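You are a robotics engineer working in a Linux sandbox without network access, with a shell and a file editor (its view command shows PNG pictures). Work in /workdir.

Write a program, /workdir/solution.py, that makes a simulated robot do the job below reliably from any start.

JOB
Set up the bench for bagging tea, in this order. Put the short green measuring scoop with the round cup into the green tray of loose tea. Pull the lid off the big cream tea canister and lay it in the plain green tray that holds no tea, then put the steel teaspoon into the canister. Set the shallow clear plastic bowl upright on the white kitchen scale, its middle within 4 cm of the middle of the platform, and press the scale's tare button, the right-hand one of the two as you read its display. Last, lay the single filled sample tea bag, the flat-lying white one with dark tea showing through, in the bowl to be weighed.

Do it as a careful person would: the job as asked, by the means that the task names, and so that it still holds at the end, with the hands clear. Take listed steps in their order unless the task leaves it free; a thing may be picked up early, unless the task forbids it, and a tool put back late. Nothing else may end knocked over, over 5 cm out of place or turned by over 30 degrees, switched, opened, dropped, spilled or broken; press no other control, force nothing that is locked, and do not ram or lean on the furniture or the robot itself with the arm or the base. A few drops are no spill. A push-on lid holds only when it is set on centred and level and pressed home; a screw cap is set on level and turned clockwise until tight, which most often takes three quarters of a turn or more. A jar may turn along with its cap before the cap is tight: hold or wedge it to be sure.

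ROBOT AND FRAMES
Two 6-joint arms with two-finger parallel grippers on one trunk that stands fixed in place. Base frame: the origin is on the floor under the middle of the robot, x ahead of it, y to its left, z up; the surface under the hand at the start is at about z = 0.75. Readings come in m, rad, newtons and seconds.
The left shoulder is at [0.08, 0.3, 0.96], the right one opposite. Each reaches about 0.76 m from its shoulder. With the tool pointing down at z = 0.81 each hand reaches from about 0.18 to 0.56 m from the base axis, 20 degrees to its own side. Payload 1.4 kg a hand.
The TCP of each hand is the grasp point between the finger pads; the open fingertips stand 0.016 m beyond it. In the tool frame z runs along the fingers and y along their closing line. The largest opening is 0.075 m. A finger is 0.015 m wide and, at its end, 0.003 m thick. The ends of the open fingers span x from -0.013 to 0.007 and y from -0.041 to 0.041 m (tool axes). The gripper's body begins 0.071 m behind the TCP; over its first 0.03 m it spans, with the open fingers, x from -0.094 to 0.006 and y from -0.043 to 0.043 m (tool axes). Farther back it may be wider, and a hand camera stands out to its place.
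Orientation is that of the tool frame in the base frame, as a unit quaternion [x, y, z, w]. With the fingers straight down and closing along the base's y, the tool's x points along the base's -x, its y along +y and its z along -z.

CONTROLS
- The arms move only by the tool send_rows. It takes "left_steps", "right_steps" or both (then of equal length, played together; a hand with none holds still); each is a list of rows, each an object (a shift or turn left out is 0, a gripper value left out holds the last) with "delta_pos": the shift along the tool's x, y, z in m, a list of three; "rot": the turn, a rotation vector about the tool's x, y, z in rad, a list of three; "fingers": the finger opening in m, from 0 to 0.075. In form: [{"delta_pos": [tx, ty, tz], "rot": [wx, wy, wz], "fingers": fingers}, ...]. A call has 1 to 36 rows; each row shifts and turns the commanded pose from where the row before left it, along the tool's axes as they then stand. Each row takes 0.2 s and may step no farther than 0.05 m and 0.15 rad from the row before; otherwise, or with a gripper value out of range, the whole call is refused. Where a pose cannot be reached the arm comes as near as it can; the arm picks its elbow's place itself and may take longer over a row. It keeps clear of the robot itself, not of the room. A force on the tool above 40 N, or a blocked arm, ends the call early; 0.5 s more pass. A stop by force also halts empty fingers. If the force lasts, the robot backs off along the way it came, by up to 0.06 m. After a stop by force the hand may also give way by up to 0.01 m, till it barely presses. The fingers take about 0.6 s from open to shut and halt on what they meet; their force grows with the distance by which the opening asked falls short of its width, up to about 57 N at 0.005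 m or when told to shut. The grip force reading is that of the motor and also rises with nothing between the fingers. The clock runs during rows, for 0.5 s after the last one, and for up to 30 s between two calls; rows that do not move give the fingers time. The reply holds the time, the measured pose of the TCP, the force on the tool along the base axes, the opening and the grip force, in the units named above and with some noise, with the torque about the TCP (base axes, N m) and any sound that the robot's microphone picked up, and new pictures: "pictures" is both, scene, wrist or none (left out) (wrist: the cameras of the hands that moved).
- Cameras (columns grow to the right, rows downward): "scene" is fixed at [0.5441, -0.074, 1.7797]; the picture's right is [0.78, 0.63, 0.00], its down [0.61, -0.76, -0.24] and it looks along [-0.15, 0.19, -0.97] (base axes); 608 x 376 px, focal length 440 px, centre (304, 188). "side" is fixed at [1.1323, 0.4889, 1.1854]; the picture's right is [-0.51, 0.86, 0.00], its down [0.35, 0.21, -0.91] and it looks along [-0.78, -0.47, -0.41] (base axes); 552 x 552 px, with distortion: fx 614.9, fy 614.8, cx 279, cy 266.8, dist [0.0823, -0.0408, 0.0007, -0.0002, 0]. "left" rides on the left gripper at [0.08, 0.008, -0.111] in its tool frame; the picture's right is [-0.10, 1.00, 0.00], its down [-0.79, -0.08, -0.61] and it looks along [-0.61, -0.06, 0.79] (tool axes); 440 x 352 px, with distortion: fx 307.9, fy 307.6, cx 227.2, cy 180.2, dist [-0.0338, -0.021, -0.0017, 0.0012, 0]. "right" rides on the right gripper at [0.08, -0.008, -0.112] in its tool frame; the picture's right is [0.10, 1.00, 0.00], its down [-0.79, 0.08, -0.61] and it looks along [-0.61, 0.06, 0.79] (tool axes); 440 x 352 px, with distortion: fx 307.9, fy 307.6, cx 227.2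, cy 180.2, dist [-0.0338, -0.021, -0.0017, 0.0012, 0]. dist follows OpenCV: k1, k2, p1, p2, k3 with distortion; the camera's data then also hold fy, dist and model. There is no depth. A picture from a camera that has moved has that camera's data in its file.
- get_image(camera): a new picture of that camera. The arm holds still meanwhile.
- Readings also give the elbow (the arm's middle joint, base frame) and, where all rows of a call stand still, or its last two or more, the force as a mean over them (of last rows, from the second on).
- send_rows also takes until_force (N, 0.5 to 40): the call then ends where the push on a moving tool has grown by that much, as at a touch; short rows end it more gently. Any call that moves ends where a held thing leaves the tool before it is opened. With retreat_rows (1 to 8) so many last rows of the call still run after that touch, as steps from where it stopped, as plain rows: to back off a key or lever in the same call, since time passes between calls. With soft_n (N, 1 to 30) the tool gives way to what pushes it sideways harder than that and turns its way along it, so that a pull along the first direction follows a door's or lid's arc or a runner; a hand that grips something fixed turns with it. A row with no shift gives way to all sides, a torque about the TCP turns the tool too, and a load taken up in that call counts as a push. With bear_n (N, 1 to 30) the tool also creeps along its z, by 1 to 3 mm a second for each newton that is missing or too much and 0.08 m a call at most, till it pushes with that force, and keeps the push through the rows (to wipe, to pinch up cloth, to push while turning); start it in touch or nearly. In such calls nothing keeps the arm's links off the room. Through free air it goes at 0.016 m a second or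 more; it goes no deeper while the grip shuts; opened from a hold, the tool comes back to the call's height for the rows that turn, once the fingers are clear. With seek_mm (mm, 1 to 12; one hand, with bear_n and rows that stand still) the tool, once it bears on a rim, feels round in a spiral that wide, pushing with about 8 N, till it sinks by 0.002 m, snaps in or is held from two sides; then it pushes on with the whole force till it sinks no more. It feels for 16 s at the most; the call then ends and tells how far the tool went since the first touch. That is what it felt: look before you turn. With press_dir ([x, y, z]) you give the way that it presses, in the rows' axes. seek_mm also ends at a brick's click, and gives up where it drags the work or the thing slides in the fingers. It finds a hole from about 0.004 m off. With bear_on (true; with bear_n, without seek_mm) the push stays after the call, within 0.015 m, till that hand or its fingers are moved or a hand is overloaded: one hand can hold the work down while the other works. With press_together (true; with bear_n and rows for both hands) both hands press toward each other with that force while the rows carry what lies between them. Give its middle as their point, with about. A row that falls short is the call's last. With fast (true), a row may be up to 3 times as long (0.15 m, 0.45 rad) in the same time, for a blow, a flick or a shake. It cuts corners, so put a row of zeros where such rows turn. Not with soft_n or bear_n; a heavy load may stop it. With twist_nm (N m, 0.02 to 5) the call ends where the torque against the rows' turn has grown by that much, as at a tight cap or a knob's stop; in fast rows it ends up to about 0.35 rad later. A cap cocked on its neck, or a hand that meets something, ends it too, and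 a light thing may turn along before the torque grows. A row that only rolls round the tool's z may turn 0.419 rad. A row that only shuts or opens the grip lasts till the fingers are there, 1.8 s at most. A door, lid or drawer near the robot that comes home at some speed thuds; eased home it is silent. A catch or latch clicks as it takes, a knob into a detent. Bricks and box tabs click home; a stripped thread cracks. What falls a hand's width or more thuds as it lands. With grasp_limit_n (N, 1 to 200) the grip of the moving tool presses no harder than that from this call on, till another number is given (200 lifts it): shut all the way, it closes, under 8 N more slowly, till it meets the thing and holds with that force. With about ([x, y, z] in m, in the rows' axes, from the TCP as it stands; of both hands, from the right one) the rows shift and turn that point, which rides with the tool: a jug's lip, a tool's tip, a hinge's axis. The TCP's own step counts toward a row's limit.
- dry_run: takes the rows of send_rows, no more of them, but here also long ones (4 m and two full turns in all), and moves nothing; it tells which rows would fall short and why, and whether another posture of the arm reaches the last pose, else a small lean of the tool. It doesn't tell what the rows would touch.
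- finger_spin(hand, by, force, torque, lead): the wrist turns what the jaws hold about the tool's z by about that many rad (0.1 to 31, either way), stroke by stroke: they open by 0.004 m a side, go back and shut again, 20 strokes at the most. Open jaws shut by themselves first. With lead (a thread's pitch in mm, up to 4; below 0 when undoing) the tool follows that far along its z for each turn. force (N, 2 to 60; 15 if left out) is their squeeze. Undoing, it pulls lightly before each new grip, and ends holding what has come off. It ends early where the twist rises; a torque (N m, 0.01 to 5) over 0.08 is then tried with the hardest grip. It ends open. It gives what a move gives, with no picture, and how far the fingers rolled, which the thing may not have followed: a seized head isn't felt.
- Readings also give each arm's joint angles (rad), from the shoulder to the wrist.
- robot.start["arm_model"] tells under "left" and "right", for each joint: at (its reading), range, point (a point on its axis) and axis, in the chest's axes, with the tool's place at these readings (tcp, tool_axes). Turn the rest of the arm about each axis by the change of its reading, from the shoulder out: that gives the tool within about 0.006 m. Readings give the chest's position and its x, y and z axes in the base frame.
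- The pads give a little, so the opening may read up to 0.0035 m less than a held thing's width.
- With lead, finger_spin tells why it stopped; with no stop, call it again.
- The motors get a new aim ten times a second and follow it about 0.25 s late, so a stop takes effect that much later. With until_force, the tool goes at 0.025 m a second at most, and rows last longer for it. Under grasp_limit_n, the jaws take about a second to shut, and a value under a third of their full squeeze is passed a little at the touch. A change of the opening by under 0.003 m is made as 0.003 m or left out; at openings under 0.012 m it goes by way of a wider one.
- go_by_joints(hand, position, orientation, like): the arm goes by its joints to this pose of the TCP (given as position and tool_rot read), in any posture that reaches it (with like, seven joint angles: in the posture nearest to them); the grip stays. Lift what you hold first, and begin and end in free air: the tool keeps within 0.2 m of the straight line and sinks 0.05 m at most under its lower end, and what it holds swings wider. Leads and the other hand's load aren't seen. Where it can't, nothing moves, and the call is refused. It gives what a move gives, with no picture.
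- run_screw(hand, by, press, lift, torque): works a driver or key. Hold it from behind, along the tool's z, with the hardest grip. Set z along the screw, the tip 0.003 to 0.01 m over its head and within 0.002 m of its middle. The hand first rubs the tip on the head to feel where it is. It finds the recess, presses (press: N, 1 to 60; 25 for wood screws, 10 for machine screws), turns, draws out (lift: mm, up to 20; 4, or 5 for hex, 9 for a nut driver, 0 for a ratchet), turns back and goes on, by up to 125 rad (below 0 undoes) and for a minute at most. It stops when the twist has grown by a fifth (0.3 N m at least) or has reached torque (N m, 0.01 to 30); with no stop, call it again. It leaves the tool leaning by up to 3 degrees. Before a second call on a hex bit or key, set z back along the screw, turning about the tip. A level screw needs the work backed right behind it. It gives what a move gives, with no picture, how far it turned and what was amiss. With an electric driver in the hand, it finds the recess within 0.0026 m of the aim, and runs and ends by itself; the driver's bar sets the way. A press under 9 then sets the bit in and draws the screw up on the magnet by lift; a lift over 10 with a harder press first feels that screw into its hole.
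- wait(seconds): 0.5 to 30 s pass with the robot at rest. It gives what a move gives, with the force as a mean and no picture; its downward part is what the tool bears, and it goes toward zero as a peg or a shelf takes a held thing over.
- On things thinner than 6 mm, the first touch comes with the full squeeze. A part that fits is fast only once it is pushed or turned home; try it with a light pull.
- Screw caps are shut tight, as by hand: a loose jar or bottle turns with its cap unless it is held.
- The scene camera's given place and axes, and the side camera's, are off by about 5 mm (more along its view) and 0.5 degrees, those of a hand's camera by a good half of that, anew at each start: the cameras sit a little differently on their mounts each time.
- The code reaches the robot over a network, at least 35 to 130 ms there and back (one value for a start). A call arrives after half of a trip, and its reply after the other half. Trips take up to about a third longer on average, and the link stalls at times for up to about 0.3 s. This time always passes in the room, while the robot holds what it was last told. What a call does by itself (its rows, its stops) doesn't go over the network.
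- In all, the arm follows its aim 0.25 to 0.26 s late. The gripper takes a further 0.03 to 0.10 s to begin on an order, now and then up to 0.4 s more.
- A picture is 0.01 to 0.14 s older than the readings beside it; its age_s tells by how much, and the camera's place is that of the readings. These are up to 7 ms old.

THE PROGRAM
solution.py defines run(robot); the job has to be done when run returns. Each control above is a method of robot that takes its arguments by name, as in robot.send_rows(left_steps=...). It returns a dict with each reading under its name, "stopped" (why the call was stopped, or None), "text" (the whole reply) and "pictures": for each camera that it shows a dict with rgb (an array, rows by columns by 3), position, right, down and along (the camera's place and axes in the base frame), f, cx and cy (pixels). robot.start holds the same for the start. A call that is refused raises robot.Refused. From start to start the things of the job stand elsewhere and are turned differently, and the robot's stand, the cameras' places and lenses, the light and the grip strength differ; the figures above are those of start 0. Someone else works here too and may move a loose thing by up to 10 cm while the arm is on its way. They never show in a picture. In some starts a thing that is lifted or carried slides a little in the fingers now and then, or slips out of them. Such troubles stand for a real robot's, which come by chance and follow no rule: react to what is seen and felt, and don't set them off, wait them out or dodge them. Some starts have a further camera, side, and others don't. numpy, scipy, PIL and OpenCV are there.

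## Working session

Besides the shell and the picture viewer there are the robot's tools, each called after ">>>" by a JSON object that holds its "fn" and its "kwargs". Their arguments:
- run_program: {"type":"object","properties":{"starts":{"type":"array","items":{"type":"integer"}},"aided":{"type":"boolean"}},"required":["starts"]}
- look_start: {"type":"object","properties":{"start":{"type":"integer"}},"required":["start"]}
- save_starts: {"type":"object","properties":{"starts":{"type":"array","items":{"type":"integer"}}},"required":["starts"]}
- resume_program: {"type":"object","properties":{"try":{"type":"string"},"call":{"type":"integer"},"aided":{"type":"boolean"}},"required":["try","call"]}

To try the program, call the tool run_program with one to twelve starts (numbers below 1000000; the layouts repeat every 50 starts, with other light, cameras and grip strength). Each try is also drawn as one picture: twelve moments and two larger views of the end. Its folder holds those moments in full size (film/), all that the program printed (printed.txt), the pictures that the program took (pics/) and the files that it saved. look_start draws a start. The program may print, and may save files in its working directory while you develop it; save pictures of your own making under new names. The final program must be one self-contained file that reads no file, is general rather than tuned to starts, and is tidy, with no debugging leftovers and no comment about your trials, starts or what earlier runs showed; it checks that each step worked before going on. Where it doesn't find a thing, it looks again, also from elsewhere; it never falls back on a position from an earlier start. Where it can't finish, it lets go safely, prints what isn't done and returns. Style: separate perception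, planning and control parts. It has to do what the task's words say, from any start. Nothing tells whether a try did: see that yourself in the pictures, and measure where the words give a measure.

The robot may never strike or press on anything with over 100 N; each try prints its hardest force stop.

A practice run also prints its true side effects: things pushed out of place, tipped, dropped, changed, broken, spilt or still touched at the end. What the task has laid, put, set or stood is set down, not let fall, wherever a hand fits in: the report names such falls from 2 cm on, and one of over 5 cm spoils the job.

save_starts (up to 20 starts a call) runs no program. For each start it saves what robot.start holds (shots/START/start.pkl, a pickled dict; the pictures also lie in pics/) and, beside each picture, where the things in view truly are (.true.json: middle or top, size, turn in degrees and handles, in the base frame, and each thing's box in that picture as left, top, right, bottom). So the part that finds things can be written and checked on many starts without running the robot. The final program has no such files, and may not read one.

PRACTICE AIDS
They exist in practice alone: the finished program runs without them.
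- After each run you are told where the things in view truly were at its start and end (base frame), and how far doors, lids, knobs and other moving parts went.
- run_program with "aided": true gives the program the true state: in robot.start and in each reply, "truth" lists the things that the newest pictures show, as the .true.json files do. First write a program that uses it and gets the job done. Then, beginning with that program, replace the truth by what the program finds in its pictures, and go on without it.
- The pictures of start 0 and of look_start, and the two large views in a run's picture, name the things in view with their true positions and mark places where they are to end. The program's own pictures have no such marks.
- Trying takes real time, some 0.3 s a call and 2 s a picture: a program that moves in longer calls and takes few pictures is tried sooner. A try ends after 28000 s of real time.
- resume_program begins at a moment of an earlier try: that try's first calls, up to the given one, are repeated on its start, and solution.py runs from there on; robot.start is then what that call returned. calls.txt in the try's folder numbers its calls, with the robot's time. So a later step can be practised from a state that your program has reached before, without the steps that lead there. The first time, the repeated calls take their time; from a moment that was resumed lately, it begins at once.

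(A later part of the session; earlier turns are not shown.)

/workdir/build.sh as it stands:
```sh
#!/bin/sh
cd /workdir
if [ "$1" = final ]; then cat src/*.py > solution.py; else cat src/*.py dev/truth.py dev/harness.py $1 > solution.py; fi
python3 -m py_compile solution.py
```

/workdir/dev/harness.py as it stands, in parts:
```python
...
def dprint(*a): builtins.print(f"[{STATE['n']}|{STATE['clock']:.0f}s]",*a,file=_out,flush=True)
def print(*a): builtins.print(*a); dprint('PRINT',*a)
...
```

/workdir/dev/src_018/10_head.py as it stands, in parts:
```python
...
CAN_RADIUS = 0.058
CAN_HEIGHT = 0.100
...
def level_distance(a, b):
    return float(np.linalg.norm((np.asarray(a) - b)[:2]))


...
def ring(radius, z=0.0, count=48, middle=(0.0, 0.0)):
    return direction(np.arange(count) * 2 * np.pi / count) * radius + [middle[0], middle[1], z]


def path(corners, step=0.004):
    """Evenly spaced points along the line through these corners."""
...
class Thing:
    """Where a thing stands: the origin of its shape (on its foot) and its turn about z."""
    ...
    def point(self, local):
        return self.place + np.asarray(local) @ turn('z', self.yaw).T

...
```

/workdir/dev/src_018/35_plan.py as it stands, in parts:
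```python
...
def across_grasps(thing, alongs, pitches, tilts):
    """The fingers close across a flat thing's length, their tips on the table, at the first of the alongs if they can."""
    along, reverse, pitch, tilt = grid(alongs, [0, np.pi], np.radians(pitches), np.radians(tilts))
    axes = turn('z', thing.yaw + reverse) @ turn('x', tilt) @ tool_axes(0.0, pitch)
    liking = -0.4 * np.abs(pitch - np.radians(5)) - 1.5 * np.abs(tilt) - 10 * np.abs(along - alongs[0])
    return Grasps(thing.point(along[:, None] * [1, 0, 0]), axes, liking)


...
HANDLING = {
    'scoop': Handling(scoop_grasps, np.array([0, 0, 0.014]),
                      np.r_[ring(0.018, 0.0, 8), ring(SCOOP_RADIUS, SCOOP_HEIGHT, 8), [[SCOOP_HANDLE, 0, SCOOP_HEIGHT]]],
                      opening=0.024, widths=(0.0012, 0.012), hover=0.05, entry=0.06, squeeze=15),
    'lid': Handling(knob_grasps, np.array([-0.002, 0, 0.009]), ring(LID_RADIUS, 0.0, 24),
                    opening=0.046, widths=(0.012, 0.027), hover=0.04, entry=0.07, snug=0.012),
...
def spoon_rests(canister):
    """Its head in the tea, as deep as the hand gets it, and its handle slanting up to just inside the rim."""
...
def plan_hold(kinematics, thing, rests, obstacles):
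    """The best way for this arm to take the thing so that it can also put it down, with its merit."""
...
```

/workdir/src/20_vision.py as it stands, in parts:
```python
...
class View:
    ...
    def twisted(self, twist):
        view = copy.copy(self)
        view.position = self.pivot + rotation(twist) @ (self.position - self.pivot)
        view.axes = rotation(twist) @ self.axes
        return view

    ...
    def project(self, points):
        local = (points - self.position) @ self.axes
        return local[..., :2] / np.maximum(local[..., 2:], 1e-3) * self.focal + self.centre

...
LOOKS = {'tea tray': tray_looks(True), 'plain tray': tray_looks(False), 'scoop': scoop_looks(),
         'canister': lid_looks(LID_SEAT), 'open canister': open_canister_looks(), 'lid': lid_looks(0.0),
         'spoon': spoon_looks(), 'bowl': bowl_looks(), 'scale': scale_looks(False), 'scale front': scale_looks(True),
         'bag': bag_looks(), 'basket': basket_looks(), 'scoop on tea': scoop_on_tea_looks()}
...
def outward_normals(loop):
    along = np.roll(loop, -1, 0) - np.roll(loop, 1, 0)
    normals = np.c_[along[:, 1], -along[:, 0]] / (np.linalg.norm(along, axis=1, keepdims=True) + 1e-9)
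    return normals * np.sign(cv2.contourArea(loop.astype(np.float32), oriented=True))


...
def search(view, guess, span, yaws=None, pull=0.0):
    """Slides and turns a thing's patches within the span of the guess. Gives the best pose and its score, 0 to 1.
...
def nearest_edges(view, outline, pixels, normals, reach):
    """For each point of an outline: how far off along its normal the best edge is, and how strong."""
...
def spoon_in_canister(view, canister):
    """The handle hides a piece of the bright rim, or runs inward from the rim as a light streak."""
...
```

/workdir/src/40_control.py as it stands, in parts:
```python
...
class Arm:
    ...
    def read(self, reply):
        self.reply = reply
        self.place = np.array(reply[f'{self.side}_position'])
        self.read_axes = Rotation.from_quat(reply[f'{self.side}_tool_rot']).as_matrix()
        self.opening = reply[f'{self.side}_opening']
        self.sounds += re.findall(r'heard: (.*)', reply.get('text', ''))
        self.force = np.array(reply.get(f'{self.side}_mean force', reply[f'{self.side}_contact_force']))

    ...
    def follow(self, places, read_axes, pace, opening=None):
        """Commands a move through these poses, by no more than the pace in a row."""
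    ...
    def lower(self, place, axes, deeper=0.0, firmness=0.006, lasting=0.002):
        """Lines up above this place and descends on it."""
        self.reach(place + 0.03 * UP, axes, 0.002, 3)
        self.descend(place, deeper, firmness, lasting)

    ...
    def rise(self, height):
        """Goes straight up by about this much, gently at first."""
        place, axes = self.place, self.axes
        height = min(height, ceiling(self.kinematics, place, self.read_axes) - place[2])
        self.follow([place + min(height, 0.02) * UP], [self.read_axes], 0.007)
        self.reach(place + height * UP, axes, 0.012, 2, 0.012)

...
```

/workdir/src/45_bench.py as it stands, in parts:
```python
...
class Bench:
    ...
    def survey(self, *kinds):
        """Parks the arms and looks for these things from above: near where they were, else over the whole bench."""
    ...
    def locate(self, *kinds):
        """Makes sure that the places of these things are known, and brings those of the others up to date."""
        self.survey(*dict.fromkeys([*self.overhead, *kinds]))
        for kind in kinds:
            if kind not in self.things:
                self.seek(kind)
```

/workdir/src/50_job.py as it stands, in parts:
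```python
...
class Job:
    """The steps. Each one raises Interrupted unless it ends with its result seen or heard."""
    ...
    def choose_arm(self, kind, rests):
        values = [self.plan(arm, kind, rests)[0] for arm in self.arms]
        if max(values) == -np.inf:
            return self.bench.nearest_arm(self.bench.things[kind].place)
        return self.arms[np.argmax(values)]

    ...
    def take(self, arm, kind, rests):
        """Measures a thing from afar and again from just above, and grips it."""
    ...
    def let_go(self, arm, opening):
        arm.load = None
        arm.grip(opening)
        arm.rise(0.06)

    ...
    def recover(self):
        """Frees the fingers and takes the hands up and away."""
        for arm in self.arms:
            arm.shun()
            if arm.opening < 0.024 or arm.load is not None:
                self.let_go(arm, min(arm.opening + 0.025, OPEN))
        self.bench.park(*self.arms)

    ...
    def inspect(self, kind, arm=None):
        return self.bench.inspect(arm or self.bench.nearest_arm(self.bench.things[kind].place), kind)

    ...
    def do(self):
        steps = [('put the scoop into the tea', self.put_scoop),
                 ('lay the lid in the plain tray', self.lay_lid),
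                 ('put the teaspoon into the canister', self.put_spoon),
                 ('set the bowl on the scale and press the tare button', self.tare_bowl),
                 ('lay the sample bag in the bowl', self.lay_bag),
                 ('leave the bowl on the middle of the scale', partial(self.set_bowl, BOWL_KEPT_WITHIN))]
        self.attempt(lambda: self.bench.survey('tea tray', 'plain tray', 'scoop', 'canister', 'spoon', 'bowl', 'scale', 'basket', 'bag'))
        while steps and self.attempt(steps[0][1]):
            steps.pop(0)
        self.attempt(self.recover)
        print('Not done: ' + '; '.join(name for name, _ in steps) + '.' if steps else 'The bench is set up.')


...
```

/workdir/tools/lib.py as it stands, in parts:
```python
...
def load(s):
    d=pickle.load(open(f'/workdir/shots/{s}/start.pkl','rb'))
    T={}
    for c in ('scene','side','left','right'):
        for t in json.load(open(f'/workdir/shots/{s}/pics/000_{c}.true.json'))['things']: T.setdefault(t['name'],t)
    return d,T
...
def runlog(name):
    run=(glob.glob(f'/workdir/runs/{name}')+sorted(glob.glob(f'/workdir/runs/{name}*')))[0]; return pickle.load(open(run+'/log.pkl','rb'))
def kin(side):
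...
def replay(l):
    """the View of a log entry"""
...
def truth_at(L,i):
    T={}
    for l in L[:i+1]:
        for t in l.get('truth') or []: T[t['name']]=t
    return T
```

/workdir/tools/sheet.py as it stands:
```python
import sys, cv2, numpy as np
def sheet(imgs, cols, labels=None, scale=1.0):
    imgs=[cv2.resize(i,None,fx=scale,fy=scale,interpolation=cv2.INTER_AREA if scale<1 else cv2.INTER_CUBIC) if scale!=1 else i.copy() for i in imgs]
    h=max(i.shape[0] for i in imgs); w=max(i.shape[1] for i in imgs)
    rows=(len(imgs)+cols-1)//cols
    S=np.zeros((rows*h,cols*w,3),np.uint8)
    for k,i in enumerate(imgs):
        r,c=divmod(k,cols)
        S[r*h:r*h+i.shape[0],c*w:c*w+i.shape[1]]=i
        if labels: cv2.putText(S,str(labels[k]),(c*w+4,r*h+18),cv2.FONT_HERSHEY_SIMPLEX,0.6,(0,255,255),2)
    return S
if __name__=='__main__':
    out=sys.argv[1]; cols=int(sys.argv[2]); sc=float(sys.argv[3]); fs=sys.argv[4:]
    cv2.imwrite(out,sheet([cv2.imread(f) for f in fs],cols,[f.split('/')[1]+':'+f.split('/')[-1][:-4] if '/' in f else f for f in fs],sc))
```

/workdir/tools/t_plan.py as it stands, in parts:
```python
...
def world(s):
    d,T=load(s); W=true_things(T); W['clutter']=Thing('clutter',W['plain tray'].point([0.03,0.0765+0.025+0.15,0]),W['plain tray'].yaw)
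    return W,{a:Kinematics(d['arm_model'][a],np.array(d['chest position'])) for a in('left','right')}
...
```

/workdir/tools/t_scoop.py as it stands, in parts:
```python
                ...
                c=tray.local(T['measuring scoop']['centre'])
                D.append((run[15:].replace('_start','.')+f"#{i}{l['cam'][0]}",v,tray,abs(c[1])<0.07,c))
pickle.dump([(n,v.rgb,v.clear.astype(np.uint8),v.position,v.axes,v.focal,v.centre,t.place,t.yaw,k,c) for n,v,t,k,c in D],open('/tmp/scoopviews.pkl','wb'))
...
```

```bash
cd /workdir/tools && cat > t_rim.py <<'E'
from lib import *
R={0:[],1:[]}; LAST=[]
import lib
lib.judged=lambda *a: LAST.__setitem__(slice(None),a[1:])
for run in sorted(glob.glob('/workdir/runs/0[12][0-9]_*')):
    if not os.path.exists(run+'/log.pkl') or run[15:17] in('11','12','13','17'): continue
    L=pickle.load(open(run+'/log.pkl','rb'))
    for i,l in enumerate(L):
        for x in l.get('sights',[]):
            if x[0]=='open canister' and l['cam']!='scene' and x[8]>0.6:
                v=replay(l).twisted(x[7]); can=Thing(x[0],x[5],x[6]); T=truth_at(L,i+1)
                inside=level_distance(T['teaspoon']['centre'],can.place)<0.05 and T['teaspoon']['centre'][2]>0.7; r=spoon_in_canister(v,can)
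                rim = v.project(can.point(ring(CAN_RADIUS - 0.0015, CAN_HEIGHT, 180)))
                _, strengths, seen = nearest_edges(v, LOOKS['open canister'].outlines[0], rim, outward_normals(rim), 2.5)
                shown = np.where(seen, strengths / np.median(strengths[seen]), 1.0)
                R[int(inside)].append((round(LAST[1],2),round(LAST[0],2),int((shown<0.35).sum()),x[8],run[15:].replace('_start','.')+f"#{i}{l['cam'][0]}",r))
f='streak%.2f gap%.2f n%d q%.2f %s %d\n'
print('empty',len(R[0]),'\n',*[f%r for r in sorted(R[0])[-4:]],*[f%r for r in sorted(R[0],key=lambda r:r[1])[:6]]); print('in',len(R[1]),'\n',*[f%r for r in sorted(R[1])[:16]]); print('max n in',max(r[2] for r in R[1]),'min q',min(r[3] for r in R[1]))
E
python3 t_rim.py
```

```text
empty 77 
 streak1.14 gap0.43 n0 q1.19 15.11#20r 0
 streak1.14 gap0.56 n0 q0.98 14.12#15l 0
 streak1.16 gap0.45 n0 q1.13 10.3#19l 0
 streak1.18 gap0.52 n0 q1.17 16.30#15l 0
 streak1.03 gap-0.02 n37 q0.76 19.52#60l 1
 streak1.00 gap-0.00 n38 q0.70 19.52#56l 1
 streak1.01 gap0.33 n5 q1.11 10.4#19l 0
 streak1.09 gap0.39 n0 q1.18 15.14#19r 0
 streak1.03 gap0.40 n0 q1.16 15.20#15r 0
 streak1.01 gap0.41 n0 q1.18 14.14#21r 0

in 86 
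 streak1.00 gap0.15 n4 q1.12 15.16#20l 1
 streak1.00 gap0.31 n2 q1.01 15.11#67r 0
 streak1.00 gap0.44 n0 q1.02 15.11#55r 0
 streak1.01 gap0.14 n8 q1.09 14.1#28r 1
 streak1.02 gap0.70 n0 q1.17 14.13#28r 0
 streak1.03 gap0.40 n1 q1.04 15.11#31r 0
 streak1.03 gap0.49 n0 q1.13 15.11#28r 0
 streak1.04 gap0.43 n0 q1.16 14.5#20r 0
 streak1.11 gap0.37 n2 q0.99 15.11#43r 0
 streak1.13 gap0.16 n4 q1.15 16.23#20l 1
 streak1.13 gap0.28 n5 q1.13 15.11#30l 0
 streak1.15 gap0.01 n5 q1.14 10.7#25l 1
 streak1.15 gap0.19 n3 q1.14 15.11#27l 1
 streak1.19 gap0.42 n2 q1.13 15.11#42l 0
 streak1.20 gap0.56 n0 q1.16 15.14#24l 0
 streak1.24 gap0.35 n3 q1.13 15.11#54l 1

max n in 9 min q 0.7634981049071642
```

```bash
cd /workdir && python3 - <<'E'
import glob,re
for f in sorted(glob.glob('runs/01[45689]_*/out.txt')):
    L=open(f).read().split('\n'); row=None
    for l in L:
        if ' hold spoon' in l: row=[f[5:16],re.sub(r'.*hold spoon ','',l)]
        elif row and ' at spoon' in l: row.append('at z'+re.search(r'err \[.*?(-?\d+)\]',l).group(1)+' '+re.search(r'yaw\S+',l+' yaw?').group(0))
        elif row and ' shut spoon' in l: row.append(re.search(r'open \S+',l).group(0)+' '+re.search(r'tilt\S+',l+' tilt?').group(0))
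        elif row and 'left the tool' in l and 'STOPPED' in l: row.append('LOST'); print(*row); row=None
        elif row and ' down spoon' in l: row.append('-> '+re.search(r'open \S+',l).group(0)); print(*row); row=None
        elif row and 'Trouble' in l: row.append(l[-30:]); print(*row); row=None
E
```

```text
014_start1/ left -0.56 [416 -98 765] pit19 lat1 roll-56 rm0.49 at z7 yaw74 open 0.0 tilt18  the fingers missed the spoon.
014_start1/ left -1.12 [ 425 -110  765] pit22 lat-4 roll-57 rm0.45 at z7 yaw75 open 0.0 tilt13  the fingers missed the spoon.
014_start1/ right -0.98 [ 429 -117  764] pit21 lat-29 roll-52 rm0.95 at z10 yaw79 open 6.8 tilt18 -> open 6.8
014_start10 left -0.25 [ 357 -106  766] pit14 lat21 roll55 rm0.71 at z4 yaw0 open 7.0 tilt3 -> open 7.0
014_start11 left -0.35 [ 314 -147  768] pit12 lat-3 roll-54 rm0.46 at z6 yaw62 open 6.8 tilt0 LOST
014_start11 right -0.54 [ 314 -165  763] pit23 lat-27 roll-47 rm0.44 at z5 yaw73 open 7.7 tilt20 he hand has lost what it held.
014_start12 left -0.34 [408 -95 763] pit22 lat28 roll49 rm0.52 at z1 yaw0 open 7.4 tilt0 -> open 7.4
014_start13 right -0.52 [ 455 -161  766] pit7 lat7 roll102 rm0.25 at z2 yaw94 open 1.4 tilt81  the fingers missed the spoon.
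014_start13 right -0.73 [ 454 -154  766] pit-1 lat25 roll92 rm0.42 at z5 yaw111 open 1.4 tilt88  the fingers missed the spoon.
014_start13 right -1.66 [ 454 -169  764] pit20 lat-17 roll-79 rm0.69 at z3 yaw95 open 7.3 tilt13 -> open 7.3
014_start14 left -0.61 [ 356 -174  768] pit17 lat7 roll-37 rm0.40 at z14 yaw81 open 0.0 tilt18  the fingers missed the spoon.
014_start14 right -0.74 [ 374 -181  764] pit9 lat-18 roll-62 rm0.89 at z4 yaw86 open 7.6 tilt18 -> open 7.6
014_start19 left -0.54 [ 404 -149  763] pit23 lat33 roll52 rm0.32 at z3 yaw0 open 7.3 tilt0 -> open 7.3
014_start3/ left -0.66 [ 315 -122  766] pit5 lat9 roll58 rm0.56 at z11 yaw0 open 6.4 tilt1 -> open 6.2
014_start5/ right -0.55 [ 414 -215  763] pit19 lat-24 roll-51 rm0.95 at z2 yaw63 open 7.8 tilt0 -> open 7.8
014_start6/ right -0.59 [ 361 -174  762] pit13 lat-33 roll-68 rm0.75 at z3 yaw83 open 7.8 tilt1 -> open 7.8
015_start1/ left -0.56 [416 -98 765] pit19 lat1 roll-56 rm0.48 at z7 yaw74 open 1.3 tilt75 -> open 1.3
015_start11 left -0.35 [ 314 -147  768] pit12 lat-3 roll-54 rm0.46 at z5 yaw62 open 2.0 tilt83 LOST
015_start11 right -0.55 [ 303 -167  763] pit24 lat-18 roll-35 rm0.40 at z4 yaw64 open 2.0 tilt89 -> open 2.0
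015_start13 right -0.51 [ 454 -160  766] pit7 lat7 roll102 rm0.25 at z1 yaw94 open 1.7 tilt83 -> open 1.7
015_start14 left -0.65 [ 357 -175  768] pit17 lat7 roll-37 rm0.38 at z14 yaw81 open 0.0 tilt1  the fingers missed the spoon.
015_start14 right -0.66 [ 367 -178  764] pit11 lat-23 roll-64 rm0.83 at z5 yaw85 open 8.1 tilt1 -> open 8.1
015_start15 right -0.10 [ 389 -127  765] pit4 lat-3 roll-38 rm0.98 at z0 yaw-113 open 7.1 tilt2 -> open 7.1
015_start16 right -0.54 [ 320 -183  765] pit17 lat-31 roll-59 rm0.46 at z6 yaw82 open 7.6 tilt1 -> open 7.6
015_start17 left -0.58 [410 -98 765] pit22 lat-13 roll-29 rm0.46 at z2 yaw102 open 7.0 tilt4 -> open 7.0
015_start18 right -0.10 [ 341 -140  765] pit4 lat-3 roll-31 rm0.97 at z2 yaw-118 open 7.2 tilt18 -> open 1.5
015_start20 right -0.10 [ 433 -148  764] pit3 lat-4 roll-51 rm0.88 at z0 yaw-103 open 7.1 tilt1 -> open 7.1
015_start21 left -0.27 [409 -49 765] pit17 lat18 roll45 rm0.71 at z2 yaw0 open 7.4 tilt1 -> open 7.0
016_start22 left -0.69 [ 291 -165  767] pit2 lat5 roll-112 rm0.09 at z9 yaw0 open 8.3 tilt0 -> open 8.3
016_start23 left -0.40 [ 404 -157  764] pit23 lat33 roll52 rm0.39 at z7 yaw0 open 6.6 tilt17 -> open 1.6
016_start24 right -0.11 [ 380 -100  765] pit3 lat-4 roll-57 rm0.83 at z1 yaw-87 open 7.4 tilt0 -> open 7.4
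016_start25 left -0.56 [400 -98 764] pit18 lat5 roll-43 rm0.45 at z4 yaw85 open 1.6 tilt74 -> open 1.6
016_start26 right -0.10 [ 402 -133  765] pit3 lat-4 roll-53 rm1.04 at z4 yaw-97 open 7.4 tilt5 -> open 7.4
016_start27 left -0.25 [ 354 -111  767] pit14 lat21 roll54 rm0.71 at z9 yaw0 open 7.0 tilt7 -> open 7.0
016_start28 right -0.14 [368 -82 766] pit5 lat-9 roll-62 rm0.95 at z3 yaw-81 open 7.0 tilt22 -> open 1.9
016_start29 right -0.29 [ 406 -165  765] pit-3 lat15 roll103 rm0.28 at z1 yaw100 open 7.0 tilt2 -> open 7.0
016_start30 left -0.75 [311 -70 767] pit6 lat8 roll55 rm0.96 at z8 yaw0 open 6.7 tilt0 -> open 6.7
016_start31 right -0.23 [ 390 -105  766] pit-3 lat10 roll106 rm0.26 at z4 yaw102 open 7.4 tilt0 -> open 7.4
018_start24 right -0.11 [380 -99 765] pit3 lat-4 roll-57 rm0.84 at z0 yaw-87 open 7.7 tilt0 -> open 7.7
018_start32 left -0.33 [ 356 -151  764] pit18 lat31 roll57 rm0.46 at z5 yaw0 open 7.3 tilt1 -> open 7.3
018_start33 right -0.10 [ 350 -149  765] pit2 lat-4 roll-62 rm0.99 at z0 yaw-85 open 7.0 tilt0 -> open 7.0
018_start34 left -0.26 [361 -94 765] pit14 lat21 roll54 rm0.66 at z2 yaw0 open 7.1 tilt0 -> open 7.1
018_start35 left -0.26 [407 -58 765] pit17 lat18 roll45 rm0.82 at z8 yaw0 open 6.9 tilt5 -> open 6.9
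018_start36 right -0.15 [ 345 -217  766] pit0 lat0 roll104 rm0.29 at z0 yaw83 open 7.4 tilt0 -> open 7.4
018_start37 left -0.26 [356 -52 765] pit16 lat20 roll50 rm1.05 at z3 yaw0 open 7.2 tilt5 -> open 7.2
018_start38 right -0.10 [ 327 -146  765] pit4 lat-3 roll-44 rm0.95 at z2 yaw-101 open 7.3 tilt1 -> open 7.3
018_start39 left -0.26 [ 357 -101  765] pit15 lat21 roll53 rm0.69 at z3 yaw0 open 7.2 tilt1 -> open 7.2
018_start50 left -0.26 [ 363 -117  769] pit12 lat-9 roll-36 rm0.49 at z11 yaw89 open 7.6 tilt1 -> open 7.6
019_start51 left -0.56 [417 -95 766] pit19 lat1 roll-56 rm0.50 at z7 yaw74 open 1.4 tilt74  PRINT Trouble: injected slip.
019_start51 left -0.54 [ 403 -100  766] pit20 lat-16 roll-37 rm0.47 at z5 yaw91 open 7.8 tilt14 LOST
019_start52 left -0.25 [394 -80 764] pit16 lat19 roll48 rm0.89 at z3 yaw0 open 7.9 tilt1  PRINT Trouble: injected slip.
019_start53 left -0.74 [ 311 -123  766] pit5 lat9 roll59 rm0.58 at z11 yaw0 open 6.4 tilt18  PRINT Trouble: injected slip.
019_start53 left -0.88 [ 312 -123  768] pit6 lat8 roll56 rm0.58 at z12 yaw0 open 6.1 tilt21 -> open 6.1
```

```bash
cd /workdir && sed -n 178,188p runs/019_start51/calls.txt | cut -c1-260; ls runs/019_start51/film; grep -E "spoon|STOPPED|SOUND" runs/015_start11/out.txt | sed -n 2,18p | cut -c1-200; ./build.sh
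```

```text
178 234.7 s send_rows
179 236.2 s send_rows
180 237.0 s send_rows
181 238.7 s send_rows
182 239.7 s send_rows
183 241.2 s send_rows
184 242.1 s send_rows
185 243.1 s send_rows
186 244.0 s send_rows
187 249.0 s send_rows
188 249.2 s get_image
00_0s.png
01_30s.png
02_56s.png
03_87s.png
04_117s.png
05_158s.png
06_196s.png
07_265s.png
08_325s.png
09_386s.png
10_447s.png
11_490s.png
[62|75s] SOUND heard: pop
[93|113s]    see#16 l spoon q1.02 [ 331 -117  752] yaw63 err [ 2 -3  2] 1 tw [ 0.2 -0.1  0.1]
[93|113s] hold spoon left -0.35 [ 314 -147  768] pit12 lat-3 roll-54 rm0.46
[96|117s]    conf#17 l spoon q0.86 [ 326 -124  749] yaw63 err [ -3 -10  -1] 1 tw [ 0. -0. -0.]
[107|126s]   at spoon err [0 2 5] deg [0.8 0.1 0.1] lead [  2  -3 -15] f [-4.4  9.6  4.6] open 26.4 0.9 T[ 329 -114  757] yaw62 tilt0 z[750 764]
[108|129s]   shut spoon err [ 5 -8  5] deg [-1.1 -0.8  0.2] lead [ -4   6 -14] f [-1.8  3.3  3.9] open 2.0 32.2 T[ 337 -119  761] yaw65 tilt83 z[740 782]
[111|133s] STOPPED stopped in row 2 (left hand): the held thing left the tool; the commanded pose is now the measured one
[120|147s]    JUDGE spoon 0.570 1.0
[124|154s]    JUDGE spoon 0.431 1.0
[127|158s]    see#21 S spoon q0.85 [ 334 -111  750] yaw63 err [7 9 4] -1
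[131|169s]    see#23 r spoon q1.12 [ 328 -121  749] yaw62 err [ 1 -1  3] -2 tw [0.2 0.1 0.7]
[131|169s] hold spoon right -0.55 [ 303 -167  763] pit24 lat-18 roll-35 rm0.40
[133|172s]    conf#24 r spoon q0.84 [ 329 -116  750] yaw61 err [2 4 4] -3 tw [ 0.  -0.1  0.2]
[145|182s]   at spoon err [-1  1  4] deg [ 1.2  0.1 -0.5] lead [ 3  0 -8] f [-6.8 -5.7 22.6] open 25.5 0.0 T[ 327 -120  757] yaw64 tilt18 z[746 769]
[146|184s]   shut spoon err [8 3 4] deg [ 1.6 -1.9 -0.4] lead [-6 -2 -8] f [-5.3 -4.8 17.4] open 2.0 31.7 T[ 336 -120  766] yaw68 tilt89 z[741 791]
[149|187s]   lifted spoon err [0 0 0] deg [0. 0. 0.] lead [6 4 8] f [-1.3 -1.4 -4.2] open 1.8 31.8 T[ 336 -120  794] yaw69 tilt89 z[770 819]
[149|187s] release spoon right -0.27 [331 171 879] pit24 lat-68 roll87 rm0.34
```

>>> {"fn": "run_program", "kwargs": {"starts": [51], "aided": true}}

```text
start 51: the program ran to its end; ended at 321 s after 263 calls; force stops 0; side effects: none; picture: runs/020_start51/film.png
truly, at the start (base frame, m): measuring scoop middle [0.685, 0.278, 0.767], turned -123.0 degrees; tea tray middle [0.702, 0.12, 0.78], turned -88.0 degrees; stock canister middle [0.47, 0.27, 0.8], turned -90.0 degrees; spare tray top [0.691, 0.286, 0.754], turned -87.0 degrees; teaspoon middle [0.427, -0.067, 0.757], turned 74.0 degrees; weighing bowl middle [0.47, 0.1, 0.769], turned -90.0 degrees; scale platform top [0.629, -0.064, 0.782], turned -90.0 degrees; tare button middle [0.539, -0.051, 0.772], slid to -0.0 (shut 0.0, open 0.002); sample tea bag middle [0.44, -0.2, 0.757], turned -90.0 degrees; lid middle [0.47, 0.27, 0.858], turned -90.0 degrees; empty tea bag middle [0.567, -0.208, 0.754]; empty tea bag middle [0.577, -0.206, 0.758]; empty tea bag middle [0.576, -0.202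, 0.756]; empty tea bag middle [0.587, -0.216, 0.757]; filled tea bag middle [0.603, 0.423, 0.825], turned -89.0 degrees; filled tea bag middle [0.623, 0.424, 0.825], turned -90.0 degrees
truly, at the end (base frame, m): measuring scoop middle [0.63, 0.115, 0.781], turned -172.0 degrees; tea tray middle [0.702, 0.12, 0.78], turned -89.0 degrees; stock canister middle [0.469, 0.27, 0.8], turned -90.0 degrees; spare tray top [0.691, 0.287, 0.754], turned -87.0 degrees; teaspoon middle [0.475, 0.264, 0.807], turned -164.0 degrees; weighing bowl middle [0.644, -0.043, 0.801], turned -102.0 degrees; scale platform top [0.629, -0.064, 0.782], turned -90.0 degrees; tare button middle [0.539, -0.051, 0.772], slid to -0.0 (shut 0.0, open 0.002); sample tea bag middle [0.643, -0.041, 0.793]; empty tea bag middle [0.567, -0.209, 0.75]; empty tea bag middle [0.577, -0.206, 0.758]; empty tea bag middle [0.576, -0.202, 0.756]; empty tea bag middle [0.587, -0.216, 0.757]; filled tea bag middle [0.61, 0.5, 0.825], turned -89.0 degrees; filled tea bag middle [0.603, 0.423, 0.825], turned -89.0 degrees
truly, parts that move: tare button slides from 0 (shut) to 2 (open) mm: -0 at the start, -0 to 1.5 on the way, -0 at the end; power button slides from 0 (shut) to 2 (open) mm: -0 at the start, -0 to -0 on the way, -0 at the end
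The bench is set up.
```

```bash
cd /workdir && grep -E "spoon" runs/016_start28/out.txt runs/016_start23/out.txt runs/015_start18/out.txt | grep -E " (at|shut|lifted|over|down) " | cut -c6-220; cat dev/e5.py; sed -n 1,40p dev/base.py
```

```text
016_start28/out.txt:[102|119s]   at spoon err [0 1 3] deg [ 0.2 -0.5 -0.3] lead [ -4  -1 -11] f [-0.3 -1.2  6.5] open 26.3 0.2 T[ 376 -114  757] yaw-81 tilt0 z[750 764]
016_start28/out.txt:[103|121s]   shut spoon err [-5  0  3] deg [-0.2  0.7 -0.3] lead [  1   1 -11] f [-0.  -0.6  7.3] open 7.0 42.6 T[ 371 -115  757] yaw-78 tilt22 z[745 770]
016_start28/out.txt:[106|124s]   lifted spoon err [0 0 0] deg [0. 0. 0.] lead [1 3 8] f [ 1.8  1.7 -3.3] open 1.9 31.8 T[ 373 -114  790] yaw-71 tilt91 z[768 812]
016_start28/out.txt:[110|130s]   over spoon err [  2  -4 118] deg [ 0.3 -0.1  0.4] lead [-2  4 -8] f [-2.1 -5.5  1.1] open 1.9 31.9 T[409 227 929] yaw-132 tilt100 z[868 991]
016_start28/out.txt:[126|143s]   down spoon err [ 1  2 -1] deg [ 2.  -0.8 -0.5] lead [ -3  -3 -11] f [0.6 0.2 1.4] open 1.9 32.0 T[409 232 809] yaw-134 tilt99 z[746 871]
016_start23/out.txt:[102|126s]   at spoon err [0 0 7] deg [ 0.1 -0.4 -0.3] lead [ -2   1 -16] f [-2.   2.2  4. ] open 25.7 0.1 T[ 450 -150  757] yaw0 tilt0 z[750 764]
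016_start23/out.txt:[103|128s]   shut spoon err [ 2 -3  6] deg [-1.  -0.8 -0.1] lead [ -5   4 -16] f [-0.6  1.5  2.7] open 6.6 39.3 T[ 450 -154  757] yaw2 tilt17 z[746 769]
016_start23/out.txt:[106|131s]   lifted spoon err [0 0 0] deg [0. 0. 0.] lead [ 1 -4 11] f [-0.4 -0.1 -1.6] open 6.6 39.4 T[ 450 -155  788] yaw2 tilt17 z[777 799]
016_start23/out.txt:[109|137s]   over spoon err [  3   0 105] deg [ 0.6  0.1 -0.4] lead [-3  0  5] f [ 5.  -0.4 -0.3] open 6.6 39.4 T[445 146 929] yaw97 tilt73 z[860 999]
016_start23/out.txt:[125|151s]   down spoon err [  2  -3 -11] deg [-1.9 -1.3 -0.1] lead [-6  3 -6] f [ 0.2 -0.2  1.7] open 1.6 30.5 T[443 143 816] yaw108 tilt98 z[748 884]
015_start18/out.txt:[101|124s]   at spoon err [0 1 2] deg [ 0.1 -0.5 -0.2] lead [ -3  -2 -11] f [-0.6 -0.4  8.5] open 26.6 0.2 T[ 328 -174  757] yaw-118 tilt0 z[750 764]
015_start18/out.txt:[102|126s]   shut spoon err [-2  1  1] deg [ 0.4  0.3 -0.4] lead [  0  -3 -11] f [-2.2 -0.8  7.9] open 7.2 31.3 T[ 325 -172  757] yaw-116 tilt18 z[746 769]
015_start18/out.txt:[105|129s]   lifted spoon err [0 0 0] deg [0. 0. 0.] lead [3 2 7] f [-0.9  0.2 -3.2] open 7.2 30.9 T[ 325 -172  786] yaw-116 tilt18 z[774 797]
015_start18/out.txt:[108|134s]   over spoon err [ -1  -1 111] deg [0.1 0.8 0.5] lead [ 1  1 -1] f [2.3 6.1 2.2] open 7.2 31.2 T[378 168 925] yaw-173 tilt56 z[862 988]
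015_start18/out.txt:[122|147s]   down spoon err [ 1  5 -7] deg [ 1.7 -1.  -0.2] lead [-2 -8 -9] f [-1.4 -2.9  0. ] open 1.5 29.7 T[380 172 808] yaw-165 tilt98 z[746 870]
def run(robot):
    try: run2(robot)
    finally: save()
def arc(a,p,O,**kw):
    k=a.kinematics; q0=k.inverse(a.aim_place,a.aim_axes)[0]; q1=k.inverse(p,O)[0]
    P,A=k.forward(q0+np.linspace(0,1,50)[:,None]*(q1-q0))
    n=int(max(np.linalg.norm(np.diff(P,axis=0),axis=1).max()*49/0.04,np.linalg.norm(rotation_vector(A[1:]@np.swapaxes(A[:-1],1,2)),axis=1).max()*49/0.13))+1
    a.follow(*k.forward(q0+np.linspace(0,1,n+1)[1:,None]*(q1-q0)),**kw)
def run2(robot):
    R=np.radians; L=Arm(robot,'left'); Rt=Arm(robot,'right')
    L.shift(0.1*UP); Rt.shift(0.1*UP)
    snap(L,'calib'); snap(Rt,'calib')
    parkL=(np.array([0.22,0.50,1.0]),tool_axes(R(50),R(5))); parkR=(np.array([0.24,-0.34,1.0]),tool_axes(R(-10),R(5)))
    arc(L,*parkL); arc(Rt,*parkR); snap(L,'parked',['scene'])
    W=true_things(LOG[-1]['truth']+robot.start['truth'])
    def visit(a,g,O,hs,tag):
        dprint(tag,a.kinematics.room(g,O))
        for i,h in enumerate(hs):
            if i==0:
                if a.aim_place[2]<0.96: a.shift(UP*(0.96-a.aim_place[2]))
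                arc(a,np.r_[g[:2],max(0.96,g[2]+h)],O)
            a.reach(g+h*UP,O,tries=2); snap(a,f'{tag}{int(h*1000)}')
    def pitch_for(a,p,f,lo):
        for pi in range(lo,60,2):
            if min(a.kinematics.room(p,f(R(pi))),a.kinematics.room(p+0.15*UP,f(R(pi))))>0.2: return f(R(pi))
    s=W['scoop']; h=L.kinematics.heading(s.place); tip=s.place+0.014*UP-0.022*direction(h)
    O=pitch_for(L,tip,lambda p:tool_axes(h,p,R(-90),R(-12)),20); visit(L,tip-0.014*O[:,2],O,[0.10,0.05],'scoop')
    O=pitch_for(L,tip,lambda p:tool_axes(h,p,R(-90),R(-30)),20); visit(L,tip-0.014*O[:,2]+[0.01,0.04,0],O,[0.13],'scoopT')
    k=W['canister'].place+0.125*UP; O=tool_axes(L.kinematics.heading(k),R(30)); visit(L,k,O,[0.08,0.035],'lid')
    t=W['plain tray'].place+0.05*UP; O=pitch_for(L,t,lambda p:tool_axes(R(10),p),20); visit(L,t-[0.04,0,0],O,[0.16],'tray')
    sp=W['spoon']; a=L if abs(sp.yaw)<0.3 else Rt
    O=tool_axes(sp.yaw+(np.pi if sp.yaw<-0.3 else 0),R(15 if sp.yaw<-0.3 else 30)); g=sp.point([-0.042,0,0.002])-O@[0,0,FINGER_TIP]
    if a is Rt: L.shift(0.05*UP); arc(L,*parkL)
    visit(a,g,O,[0.10,0.04],'spoon')
    if a is L: L.shift(0.15*UP); arc(L,*parkL)
    b=W['bowl']; h=Rt.kinematics.heading(b.place); tip=b.place+0.022*UP-0.07*direction(h)
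    O=pitch_for(Rt,tip,lambda p:tool_axes(h,p,R(-90),R(-10)),22); visit(Rt,tip-0.014*O[:,2],O,[0.11,0.055],'bowl')
    t=W['scale'].point(TARE_BUTTON); O=tool_axes(R(5),R(26)); visit(Rt,t-0.016*O[:,2],O,[0.11,0.05,0.02],'scale')
    t=W['bag'].point([-0.015,0,0.002]); O=tool_axes(0,R(15)); visit(Rt,t-0.016*O[:,2],O,[0.10,0.05,0.025],'bag')
    Rt.shift(0.1*UP)
import numpy as np, cv2, pickle, json
from scipy.spatial.transform import Rotation as Rot
np.set_printoptions(precision=4,suppress=True,linewidth=200)
def rv(v): return Rot.from_rotvec(v).as_matrix()
def logr(R): return Rot.from_matrix(R).as_rotvec()
DOWN=np.diag([-1.,1,-1])
def orient(heading=0,pitch=0,roll=0,side=0):
    """degrees: heading about base z, pitch forward, side lean, roll about the tool z"""
    h,p,r,s=np.radians([heading,pitch,roll,side])
    return rv([0,0,h])@rv([0,-p,0])@rv([s,0,0])@DOWN@rv([0,0,r])
class Arm:
    def __init__(s,robot,side):
        s.robot=robot; s.side=side; s.update(robot.start); s.cp=s.p.copy(); s.cR=s.R.copy(); s.open=s.opening
    def update(s,r):
        s.r=r
        s.p=np.array(r[s.side+'_position']); s.R=Rot.from_quat(r[s.side+'_tool_rot']).as_matrix()
        s.f=np.array(r[s.side+'_contact_force']); s.opening=r[s.side+'_opening']; s.q=np.array(r[s.side+'_joint angles'])
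    def rows(s,p,R,step=0.03,turn=0.12,fingers=None,hold=0):
        w=logr(s.cR.T@R); d=p-s.cp
        n=max(1,int(np.ceil(max(np.linalg.norm(d)/step,np.linalg.norm(w)/turn))))
        rows=[]; Rc=s.cR
        for i in range(n):
            row={'delta_pos':(Rc.T@d/n).tolist(),'rot':(w/n).tolist()}
            if fingers is not None: row['fingers']=fingers
            rows.append(row); Rc=Rc@rv(w/n)
        return rows+[{'delta_pos':[0,0,0]}]*hold
    def move(s,p,R=None,step=0.03,turn=0.12,fingers=None,hold=0,**kw):
        p=np.array(p,float); R=s.cR if R is None else R
        rows=s.rows(p,R,step,turn,fingers,hold)
        for i in range(0,len(rows),36):
            r=s.robot.send_rows(**{s.side+'_steps':rows[i:i+36]},**kw); s.update(r)
            if r['stopped']: print('STOPPED',r['stopped']); break
        s.cp=p; s.cR=R
        return r
    def grip(s,w,n=4,**kw):
        r=s.robot.send_rows(**{s.side+'_steps':[{'fingers':w}]*n},**kw); s.update(r); return r
    def show(s,tag=''):
        print(tag,s.side,'p',s.p,'err mm',np.round(1000*(s.p-s.cp),1),'deg',np.round(np.degrees(logr(s.R@s.cR.T)),1),'f',s.f,'open',s.opening,s.r[s.side+'_gripper_force'],'t',s.r['clock'])
def truth(r):
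    return {t['name']:t for t in (r['truth']['things'] if isinstance(r['truth'],dict) else r['truth'])}
```

```bash
cd /workdir/tools && cat t_spoonplan.py; time python3 t_spoonplan.py 2>&1 | cut -c1-200 | head -60
```

```text
from t_plan import *
rng=np.random.default_rng(0); V=[]
for s in list(range(40))*2:
    W,K=world(s); W['canister']=Thing('open canister',W['canister'].place)
    for n in('lid','scoop'): del W[n]
    sp=W.pop('spoon'); obs=list(W.values()); edge=W['tea tray'].place[0]-0.305
    for _ in range(200):
        a=rng.uniform(0,6.28); t=sp.shifted(rng.uniform(0.04,0.1)*direction(a)); P=t.point(HANDLING['spoon'].body)
        if t.place[0]>edge+0.02 and min(thing_distance(o,P+[0,0,0.03*(o.kind=='bowl')]).min() for o in obs)>0.012 and level_distance(t.place,W['bowl'].place)>0.08: break
    else: continue
    r=spoon_rests(W['canister']); v=[plan_hold(k,t,r,obs)[0] for k in K.values()]; V.append(max(v))
    if max(v)<-0.8: print(s,t.place,'yaw%.0f'%np.degrees(t.yaw),np.round(v,2))
print(len(V),np.percentile(np.maximum(V,-9),[5,10,25,50,90]))
5 [ 0.429 -0.2    0.75 ] yaw63 [ -inf -0.83]
6 [ 0.427 -0.132  0.75 ] yaw83 [-1.06  -inf]
11 [ 0.32 -0.17  0.75] yaw62 [-1.03 -1.27]
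14 [ 0.441 -0.119  0.75 ] yaw81 [-1.03 -1.59]
30 [0.32  0.003 0.75 ] yaw0 [-inf -inf]
36 [ 0.398 -0.16   0.75 ] yaw83 [-1.18 -0.93]
1 [ 0.468 -0.08   0.75 ] yaw74 [-0.9  -1.45]
3 [ 0.328 -0.064  0.75 ] yaw0 [-0.98  -inf]
6 [ 0.415 -0.122  0.75 ] yaw83 [-0.98 -1.27]
14 [ 0.438 -0.121  0.75 ] yaw81 [-1.03 -1.68]
36 [ 0.395 -0.165  0.75 ] yaw83 [-1.24 -1.06]
79 [-1.03  -0.942 -0.685 -0.521 -0.214]
real	1m11.689s
user	1m6.507s
sys	0m0.595s
```

```bash
cd /workdir/tools && sed -n 1,14p t_plan.py && cat > t_tilt.py <<'E'
from t_plan import *
import lib
for s in range(40):
    W,K=world(s); W['canister']=Thing('open canister',W['canister'].place)
    for n in('lid','scoop'): del W[n]
    sp=W.pop('spoon'); obs=list(W.values()); r=spoon_rests(W['canister']); out=[]
    if abs(np.sin(sp.yaw))<0.3 and 0: continue
    for k in K.values():
        for tilts in ([0],[-8,8],[-16,16]):
            HANDLING['spoon'].grasps=lambda t,h: across_grasps(t,[-0.036,-0.046],np.arange(-40,41,5),tilts)
            out.append(plan_hold(k,sp,r,obs)[0]+1.5*np.radians(abs(tilts[0])))
    print(s,np.round(sp.place[:2],2),'yaw%4.0f'%np.degrees(sp.yaw),' L',*['%6.2f'%v for v in out[:3]],'  R',*['%6.2f'%v for v in out[3:]],flush=True)
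E
time python3 t_tilt.py
```

```text
from lib import *
def desc(k,p,A):
    q=k.inverse(p,A)[0]; return 'pit%3.0f lat%3.0f roll%4.0f rm%.2f'%(np.degrees(np.pi-q[1:4].sum()),np.degrees(q[4]-np.pi/2),np.degrees(q[5]),k.room(p,A))
def world(s):
    d,T=load(s); W=true_things(T); W['clutter']=Thing('clutter',W['plain tray'].point([0.03,0.0765+0.025+0.15,0]),W['plain tray'].yaw)
    return W,{a:Kinematics(d['arm_model'][a],np.array(d['chest position'])) for a in('left','right')}
def one(s,which):
    W,K=world(s)
    for kind in('scoop','lid','spoon','bowl','tare','bag'):
        if kind=='lid': W['canister']=Thing('open canister',W['canister'].place); W['lid'].place[2]=0.836
        if kind=='tare': W['bowl']=Thing('bowl',bowl_rests(W['scale'],[W['basket'],W['tea tray']]).spots[0])
        obs=[t for n,t in W.items() if n!=kind and (n!='lid' or kind!='scoop') and not(kind=='tare' and n=='scale')]; t0=time.time()
        if kind in which:
          if kind=='tare':
0 [ 0.37 -0.07] yaw  89  L  -0.28  -0.14  -0.10   R  -0.71  -0.80  -0.84
1 [ 0.43 -0.07] yaw  74  L  -0.84  -0.41  -0.12   R  -1.28  -1.12  -0.94
2 [ 0.45 -0.1 ] yaw   0  L  -0.26  -0.29  -0.27   R  -0.62  -0.68  -0.58
3 [ 0.35 -0.1 ] yaw   0  L  -0.71  -0.64  -0.59   R  -1.53  -1.49  -1.54
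4 [ 0.4  -0.15] yaw   0  L  -0.32  -0.29  -0.27   R  -0.47  -0.56  -0.48
5 [ 0.44 -0.16] yaw  63  L   -inf   -inf  -1.27   R  -0.54  -0.61  -0.54
6 [ 0.37 -0.12] yaw  83  L  -0.64  -0.53  -0.29   R  -0.53  -0.69  -0.63
7 [ 0.4 -0.1] yaw   0  L  -0.26  -0.29  -0.27   R  -0.68  -0.64  -0.68
8 [ 0.39 -0.12] yaw -94  L  -0.26  -0.28  -0.27   R  -0.11  -0.11  -0.11
9 [ 0.39 -0.13] yaw-104  L  -0.26  -0.28  -0.27   R  -0.11  -0.11  -0.11
10 [ 0.4 -0.1] yaw   0  L  -0.26  -0.29  -0.27   R  -0.68  -0.64  -0.69
11 [ 0.33 -0.11] yaw  62  L  -0.49  -0.14  -0.10   R  -0.55  -0.51  -0.54
12 [ 0.45 -0.1 ] yaw   0  L  -0.27  -0.29  -0.27   R  -0.62  -0.64  -0.59
13 [ 0.45 -0.12] yaw  94  L   -inf  -1.49  -0.93   R  -0.49  -0.18  -0.14
14 [ 0.37 -0.12] yaw  81  L  -0.84  -0.63  -0.28   R  -0.55  -0.69  -0.63
15 [ 0.37 -0.16] yaw-113  L  -0.36  -0.28  -0.26   R  -0.10  -0.10  -0.10
16 [ 0.33 -0.13] yaw  82  L  -0.54  -0.39  -0.17   R  -0.55  -0.62  -0.74
17 [ 0.4  -0.07] yaw 102  L  -0.59  -0.47  -0.29   R  -0.69  -0.34  -0.20
18 [ 0.33 -0.17] yaw-118  L  -0.29  -0.28  -0.26   R  -0.10  -0.10  -0.10
19 [ 0.45 -0.15] yaw   0  L  -0.39  -0.31  -0.27   R  -0.54  -0.59  -0.54
20 [ 0.42 -0.18] yaw-103  L  -0.58  -0.32  -0.27   R  -0.10  -0.10  -0.10
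21 [ 0.45 -0.05] yaw   0  L  -0.26  -0.29  -0.27   R  -0.83  -0.90  -0.83
22 [ 0.35 -0.15] yaw   0  L  -0.58  -0.57  -0.73   R  -1.09  -0.96  -1.03
23 [ 0.45 -0.15] yaw   0  L  -0.39  -0.29  -0.27   R  -0.53  -0.55  -0.52
24 [ 0.38 -0.13] yaw -87  L  -0.26  -0.28  -0.27   R  -0.11  -0.11  -0.11
25 [ 0.4  -0.07] yaw  85  L  -0.55  -0.32  -0.14   R  -1.10  -0.80  -0.81
26 [ 0.4  -0.17] yaw -97  L  -0.29  -0.28  -0.26   R  -0.10  -0.10  -0.10
27 [ 0.4 -0.1] yaw   0  L  -0.25  -0.29  -0.27   R  -0.61  -0.64  -0.63
28 [ 0.38 -0.11] yaw -81  L  -0.26  -0.28  -0.27   R  -0.11  -0.11  -0.11
29 [ 0.4  -0.13] yaw 100  L  -1.25  -0.92  -0.61   R  -0.62  -0.21  -0.11
30 [ 0.35 -0.05] yaw   0  L  -0.71  -0.74  -0.73   R  -1.66  -1.72  -1.72
31 [ 0.39 -0.08] yaw 102  L  -0.49  -0.38  -0.29   R  -0.34  -0.23  -0.18
32 [ 0.4  -0.15] yaw   0  L  -0.33  -0.29  -0.27   R  -0.54  -0.59  -0.46
33 [ 0.36 -0.18] yaw -85  L  -0.25  -0.28  -0.26   R  -0.10  -0.10  -0.10
34 [ 0.4 -0.1] yaw   0  L  -0.26  -0.29  -0.27   R  -0.62  -0.64  -0.64
35 [ 0.45 -0.05] yaw   0  L  -0.26  -0.29  -0.27   R  -0.86  -0.91  -0.82
36 [ 0.35 -0.18] yaw  83  L   -inf  -1.13  -0.63   R  -0.21  -0.21  -0.21
37 [ 0.4  -0.05] yaw   0  L  -0.26  -0.28  -0.27   R  -0.87  -0.64  -0.83
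38 [ 0.32 -0.18] yaw-101  L  -0.25  -0.28  -0.26   R  -0.10  -0.10  -0.10
39 [ 0.4 -0.1] yaw   0  L  -0.26  -0.29  -0.27   R  -0.68  -0.64  -0.68
real	1m48.934s
user	1m40.839s
sys	0m1.389s
```

```bash
cd /workdir && grep -E " (at|shut|lifted|over|down) spoon|Trouble" runs/014_start11/out.txt | cut -c1-200; cat > dev/x_spoon.py <<'E'

# ---- experiment: how the spoon sits in the grip ----
def do(self):
    b=self.bench; b.survey('tea tray','plain tray','canister','spoon','bowl','scale','basket','bag')
    can=b.things['canister']; rests=lambda: spoon_rests(can); h=HANDLING['spoon']
    def st(arm):
        r=arm.robot.get_image(camera=arm.side); t=TRUTH['teaspoon']; return '%.1f/%d/%d'%(1000*arm.opening,t.get('tilt',0),1000*t['centre'][2]-750)
    arm=self.choose_arm('spoon',rests); b.inspect(arm,'scale'); b.inspect(arm,'bowl')
    for n,(F,off) in enumerate(TRIALS):
        try:
            b.locate('spoon'); h.squeeze=F; h.pad=np.array([0.001,off,0.016])
            self.take(arm,'spoon',rests); place,axes=arm.place,arm.axes; out=[st(arm)]
            try:
                arm.rise(0.03); out.append(st(arm))
                for k in range(3):
                    arm.follow([arm.aim_place+[0.01,0,0],arm.aim_place+[0,0.01,0],arm.aim_place]*4,[arm.aim_axes]*12,0.011); out.append(st(arm))
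                arm.lower(place,axes,0.003)
            except Interrupted as e: out.append('STOP '+st(arm))
            self.let_go(arm,h.opening); out.append('after '+st(arm))
            dprint('TRIAL',arm.side,F,off,*out)
        except Interrupted as e:
            dprint('TRIAL',arm.side,F,off,e); self.recover(); arm.kinematics.shunned.clear()
        if TRUTH['teaspoon']['centre'][2]<0.7: break
TRIALS=[(F,o) for o in (0.004,-0.004,0.004,-0.004) for F in (200,12,30)]
Job.do=do
def verdict(spy): pass
E
./build.sh dev/x_spoon.py
```

```text
[107|123s]   at spoon err [0 0 6] deg [0.1 0.1 0.1] lead [  1   1 -11] f [-3.   4.8  2.7] open 26.4 0.4 T[ 329 -114  757] yaw62 tilt0 z[750 764]
[108|124s]   shut spoon err [0 0 6] deg [0.2 0.2 0.1] lead [  1   1 -11] f [-3.2  6.3  2.7] open 6.8 52.5 T[ 328 -114  757] yaw63 tilt0 z[750 764]
[111|127s] PRINT Trouble: the left arm was stopped: stopped in row 3 (left hand): the held thing left the tool; the commanded pose is now the measured one.
[131|159s]   at spoon err [ 0 -1  5] deg [ 0.4 -0.1 -0.4] lead [-1  1 -1] f [-0.4 -4.2  6.3] open 26.0 0.1 T[ 331 -113  757] yaw73 tilt18 z[746 769]
[132|160s]   shut spoon err [ 2 -1  6] deg [ 0.5 -0.8 -0.5] lead [-3  1 -1] f [-0.2 -2.3  5.1] open 7.7 52.6 T[ 334 -113  757] yaw74 tilt20 z[745 769]
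[135|163s]   lifted spoon err [0 0 0] deg [0. 0. 0.] lead [7 3 8] f [-1.3  0.3 -3. ] open 1.5 52.4 T[ 333 -115  781] yaw75 tilt91 z[763 799]
[138|169s]   over spoon err [  0  -4 106] deg [-0.4 -0.9 -0.2] lead [0 4 4] f [-5.5 -6.4 -2.2] open 1.5 52.1 T[324 210 934] yaw23 tilt120 z[868 999]
[141|170s] PRINT Trouble: the hand has lost what it held.
[168|214s] PRINT Trouble: the spoon was not found.
[193|252s] PRINT Trouble: the spoon was not found.
[218|291s] PRINT Trouble: the spoon was not found.
[243|330s] PRINT Trouble: the spoon was not found.
```

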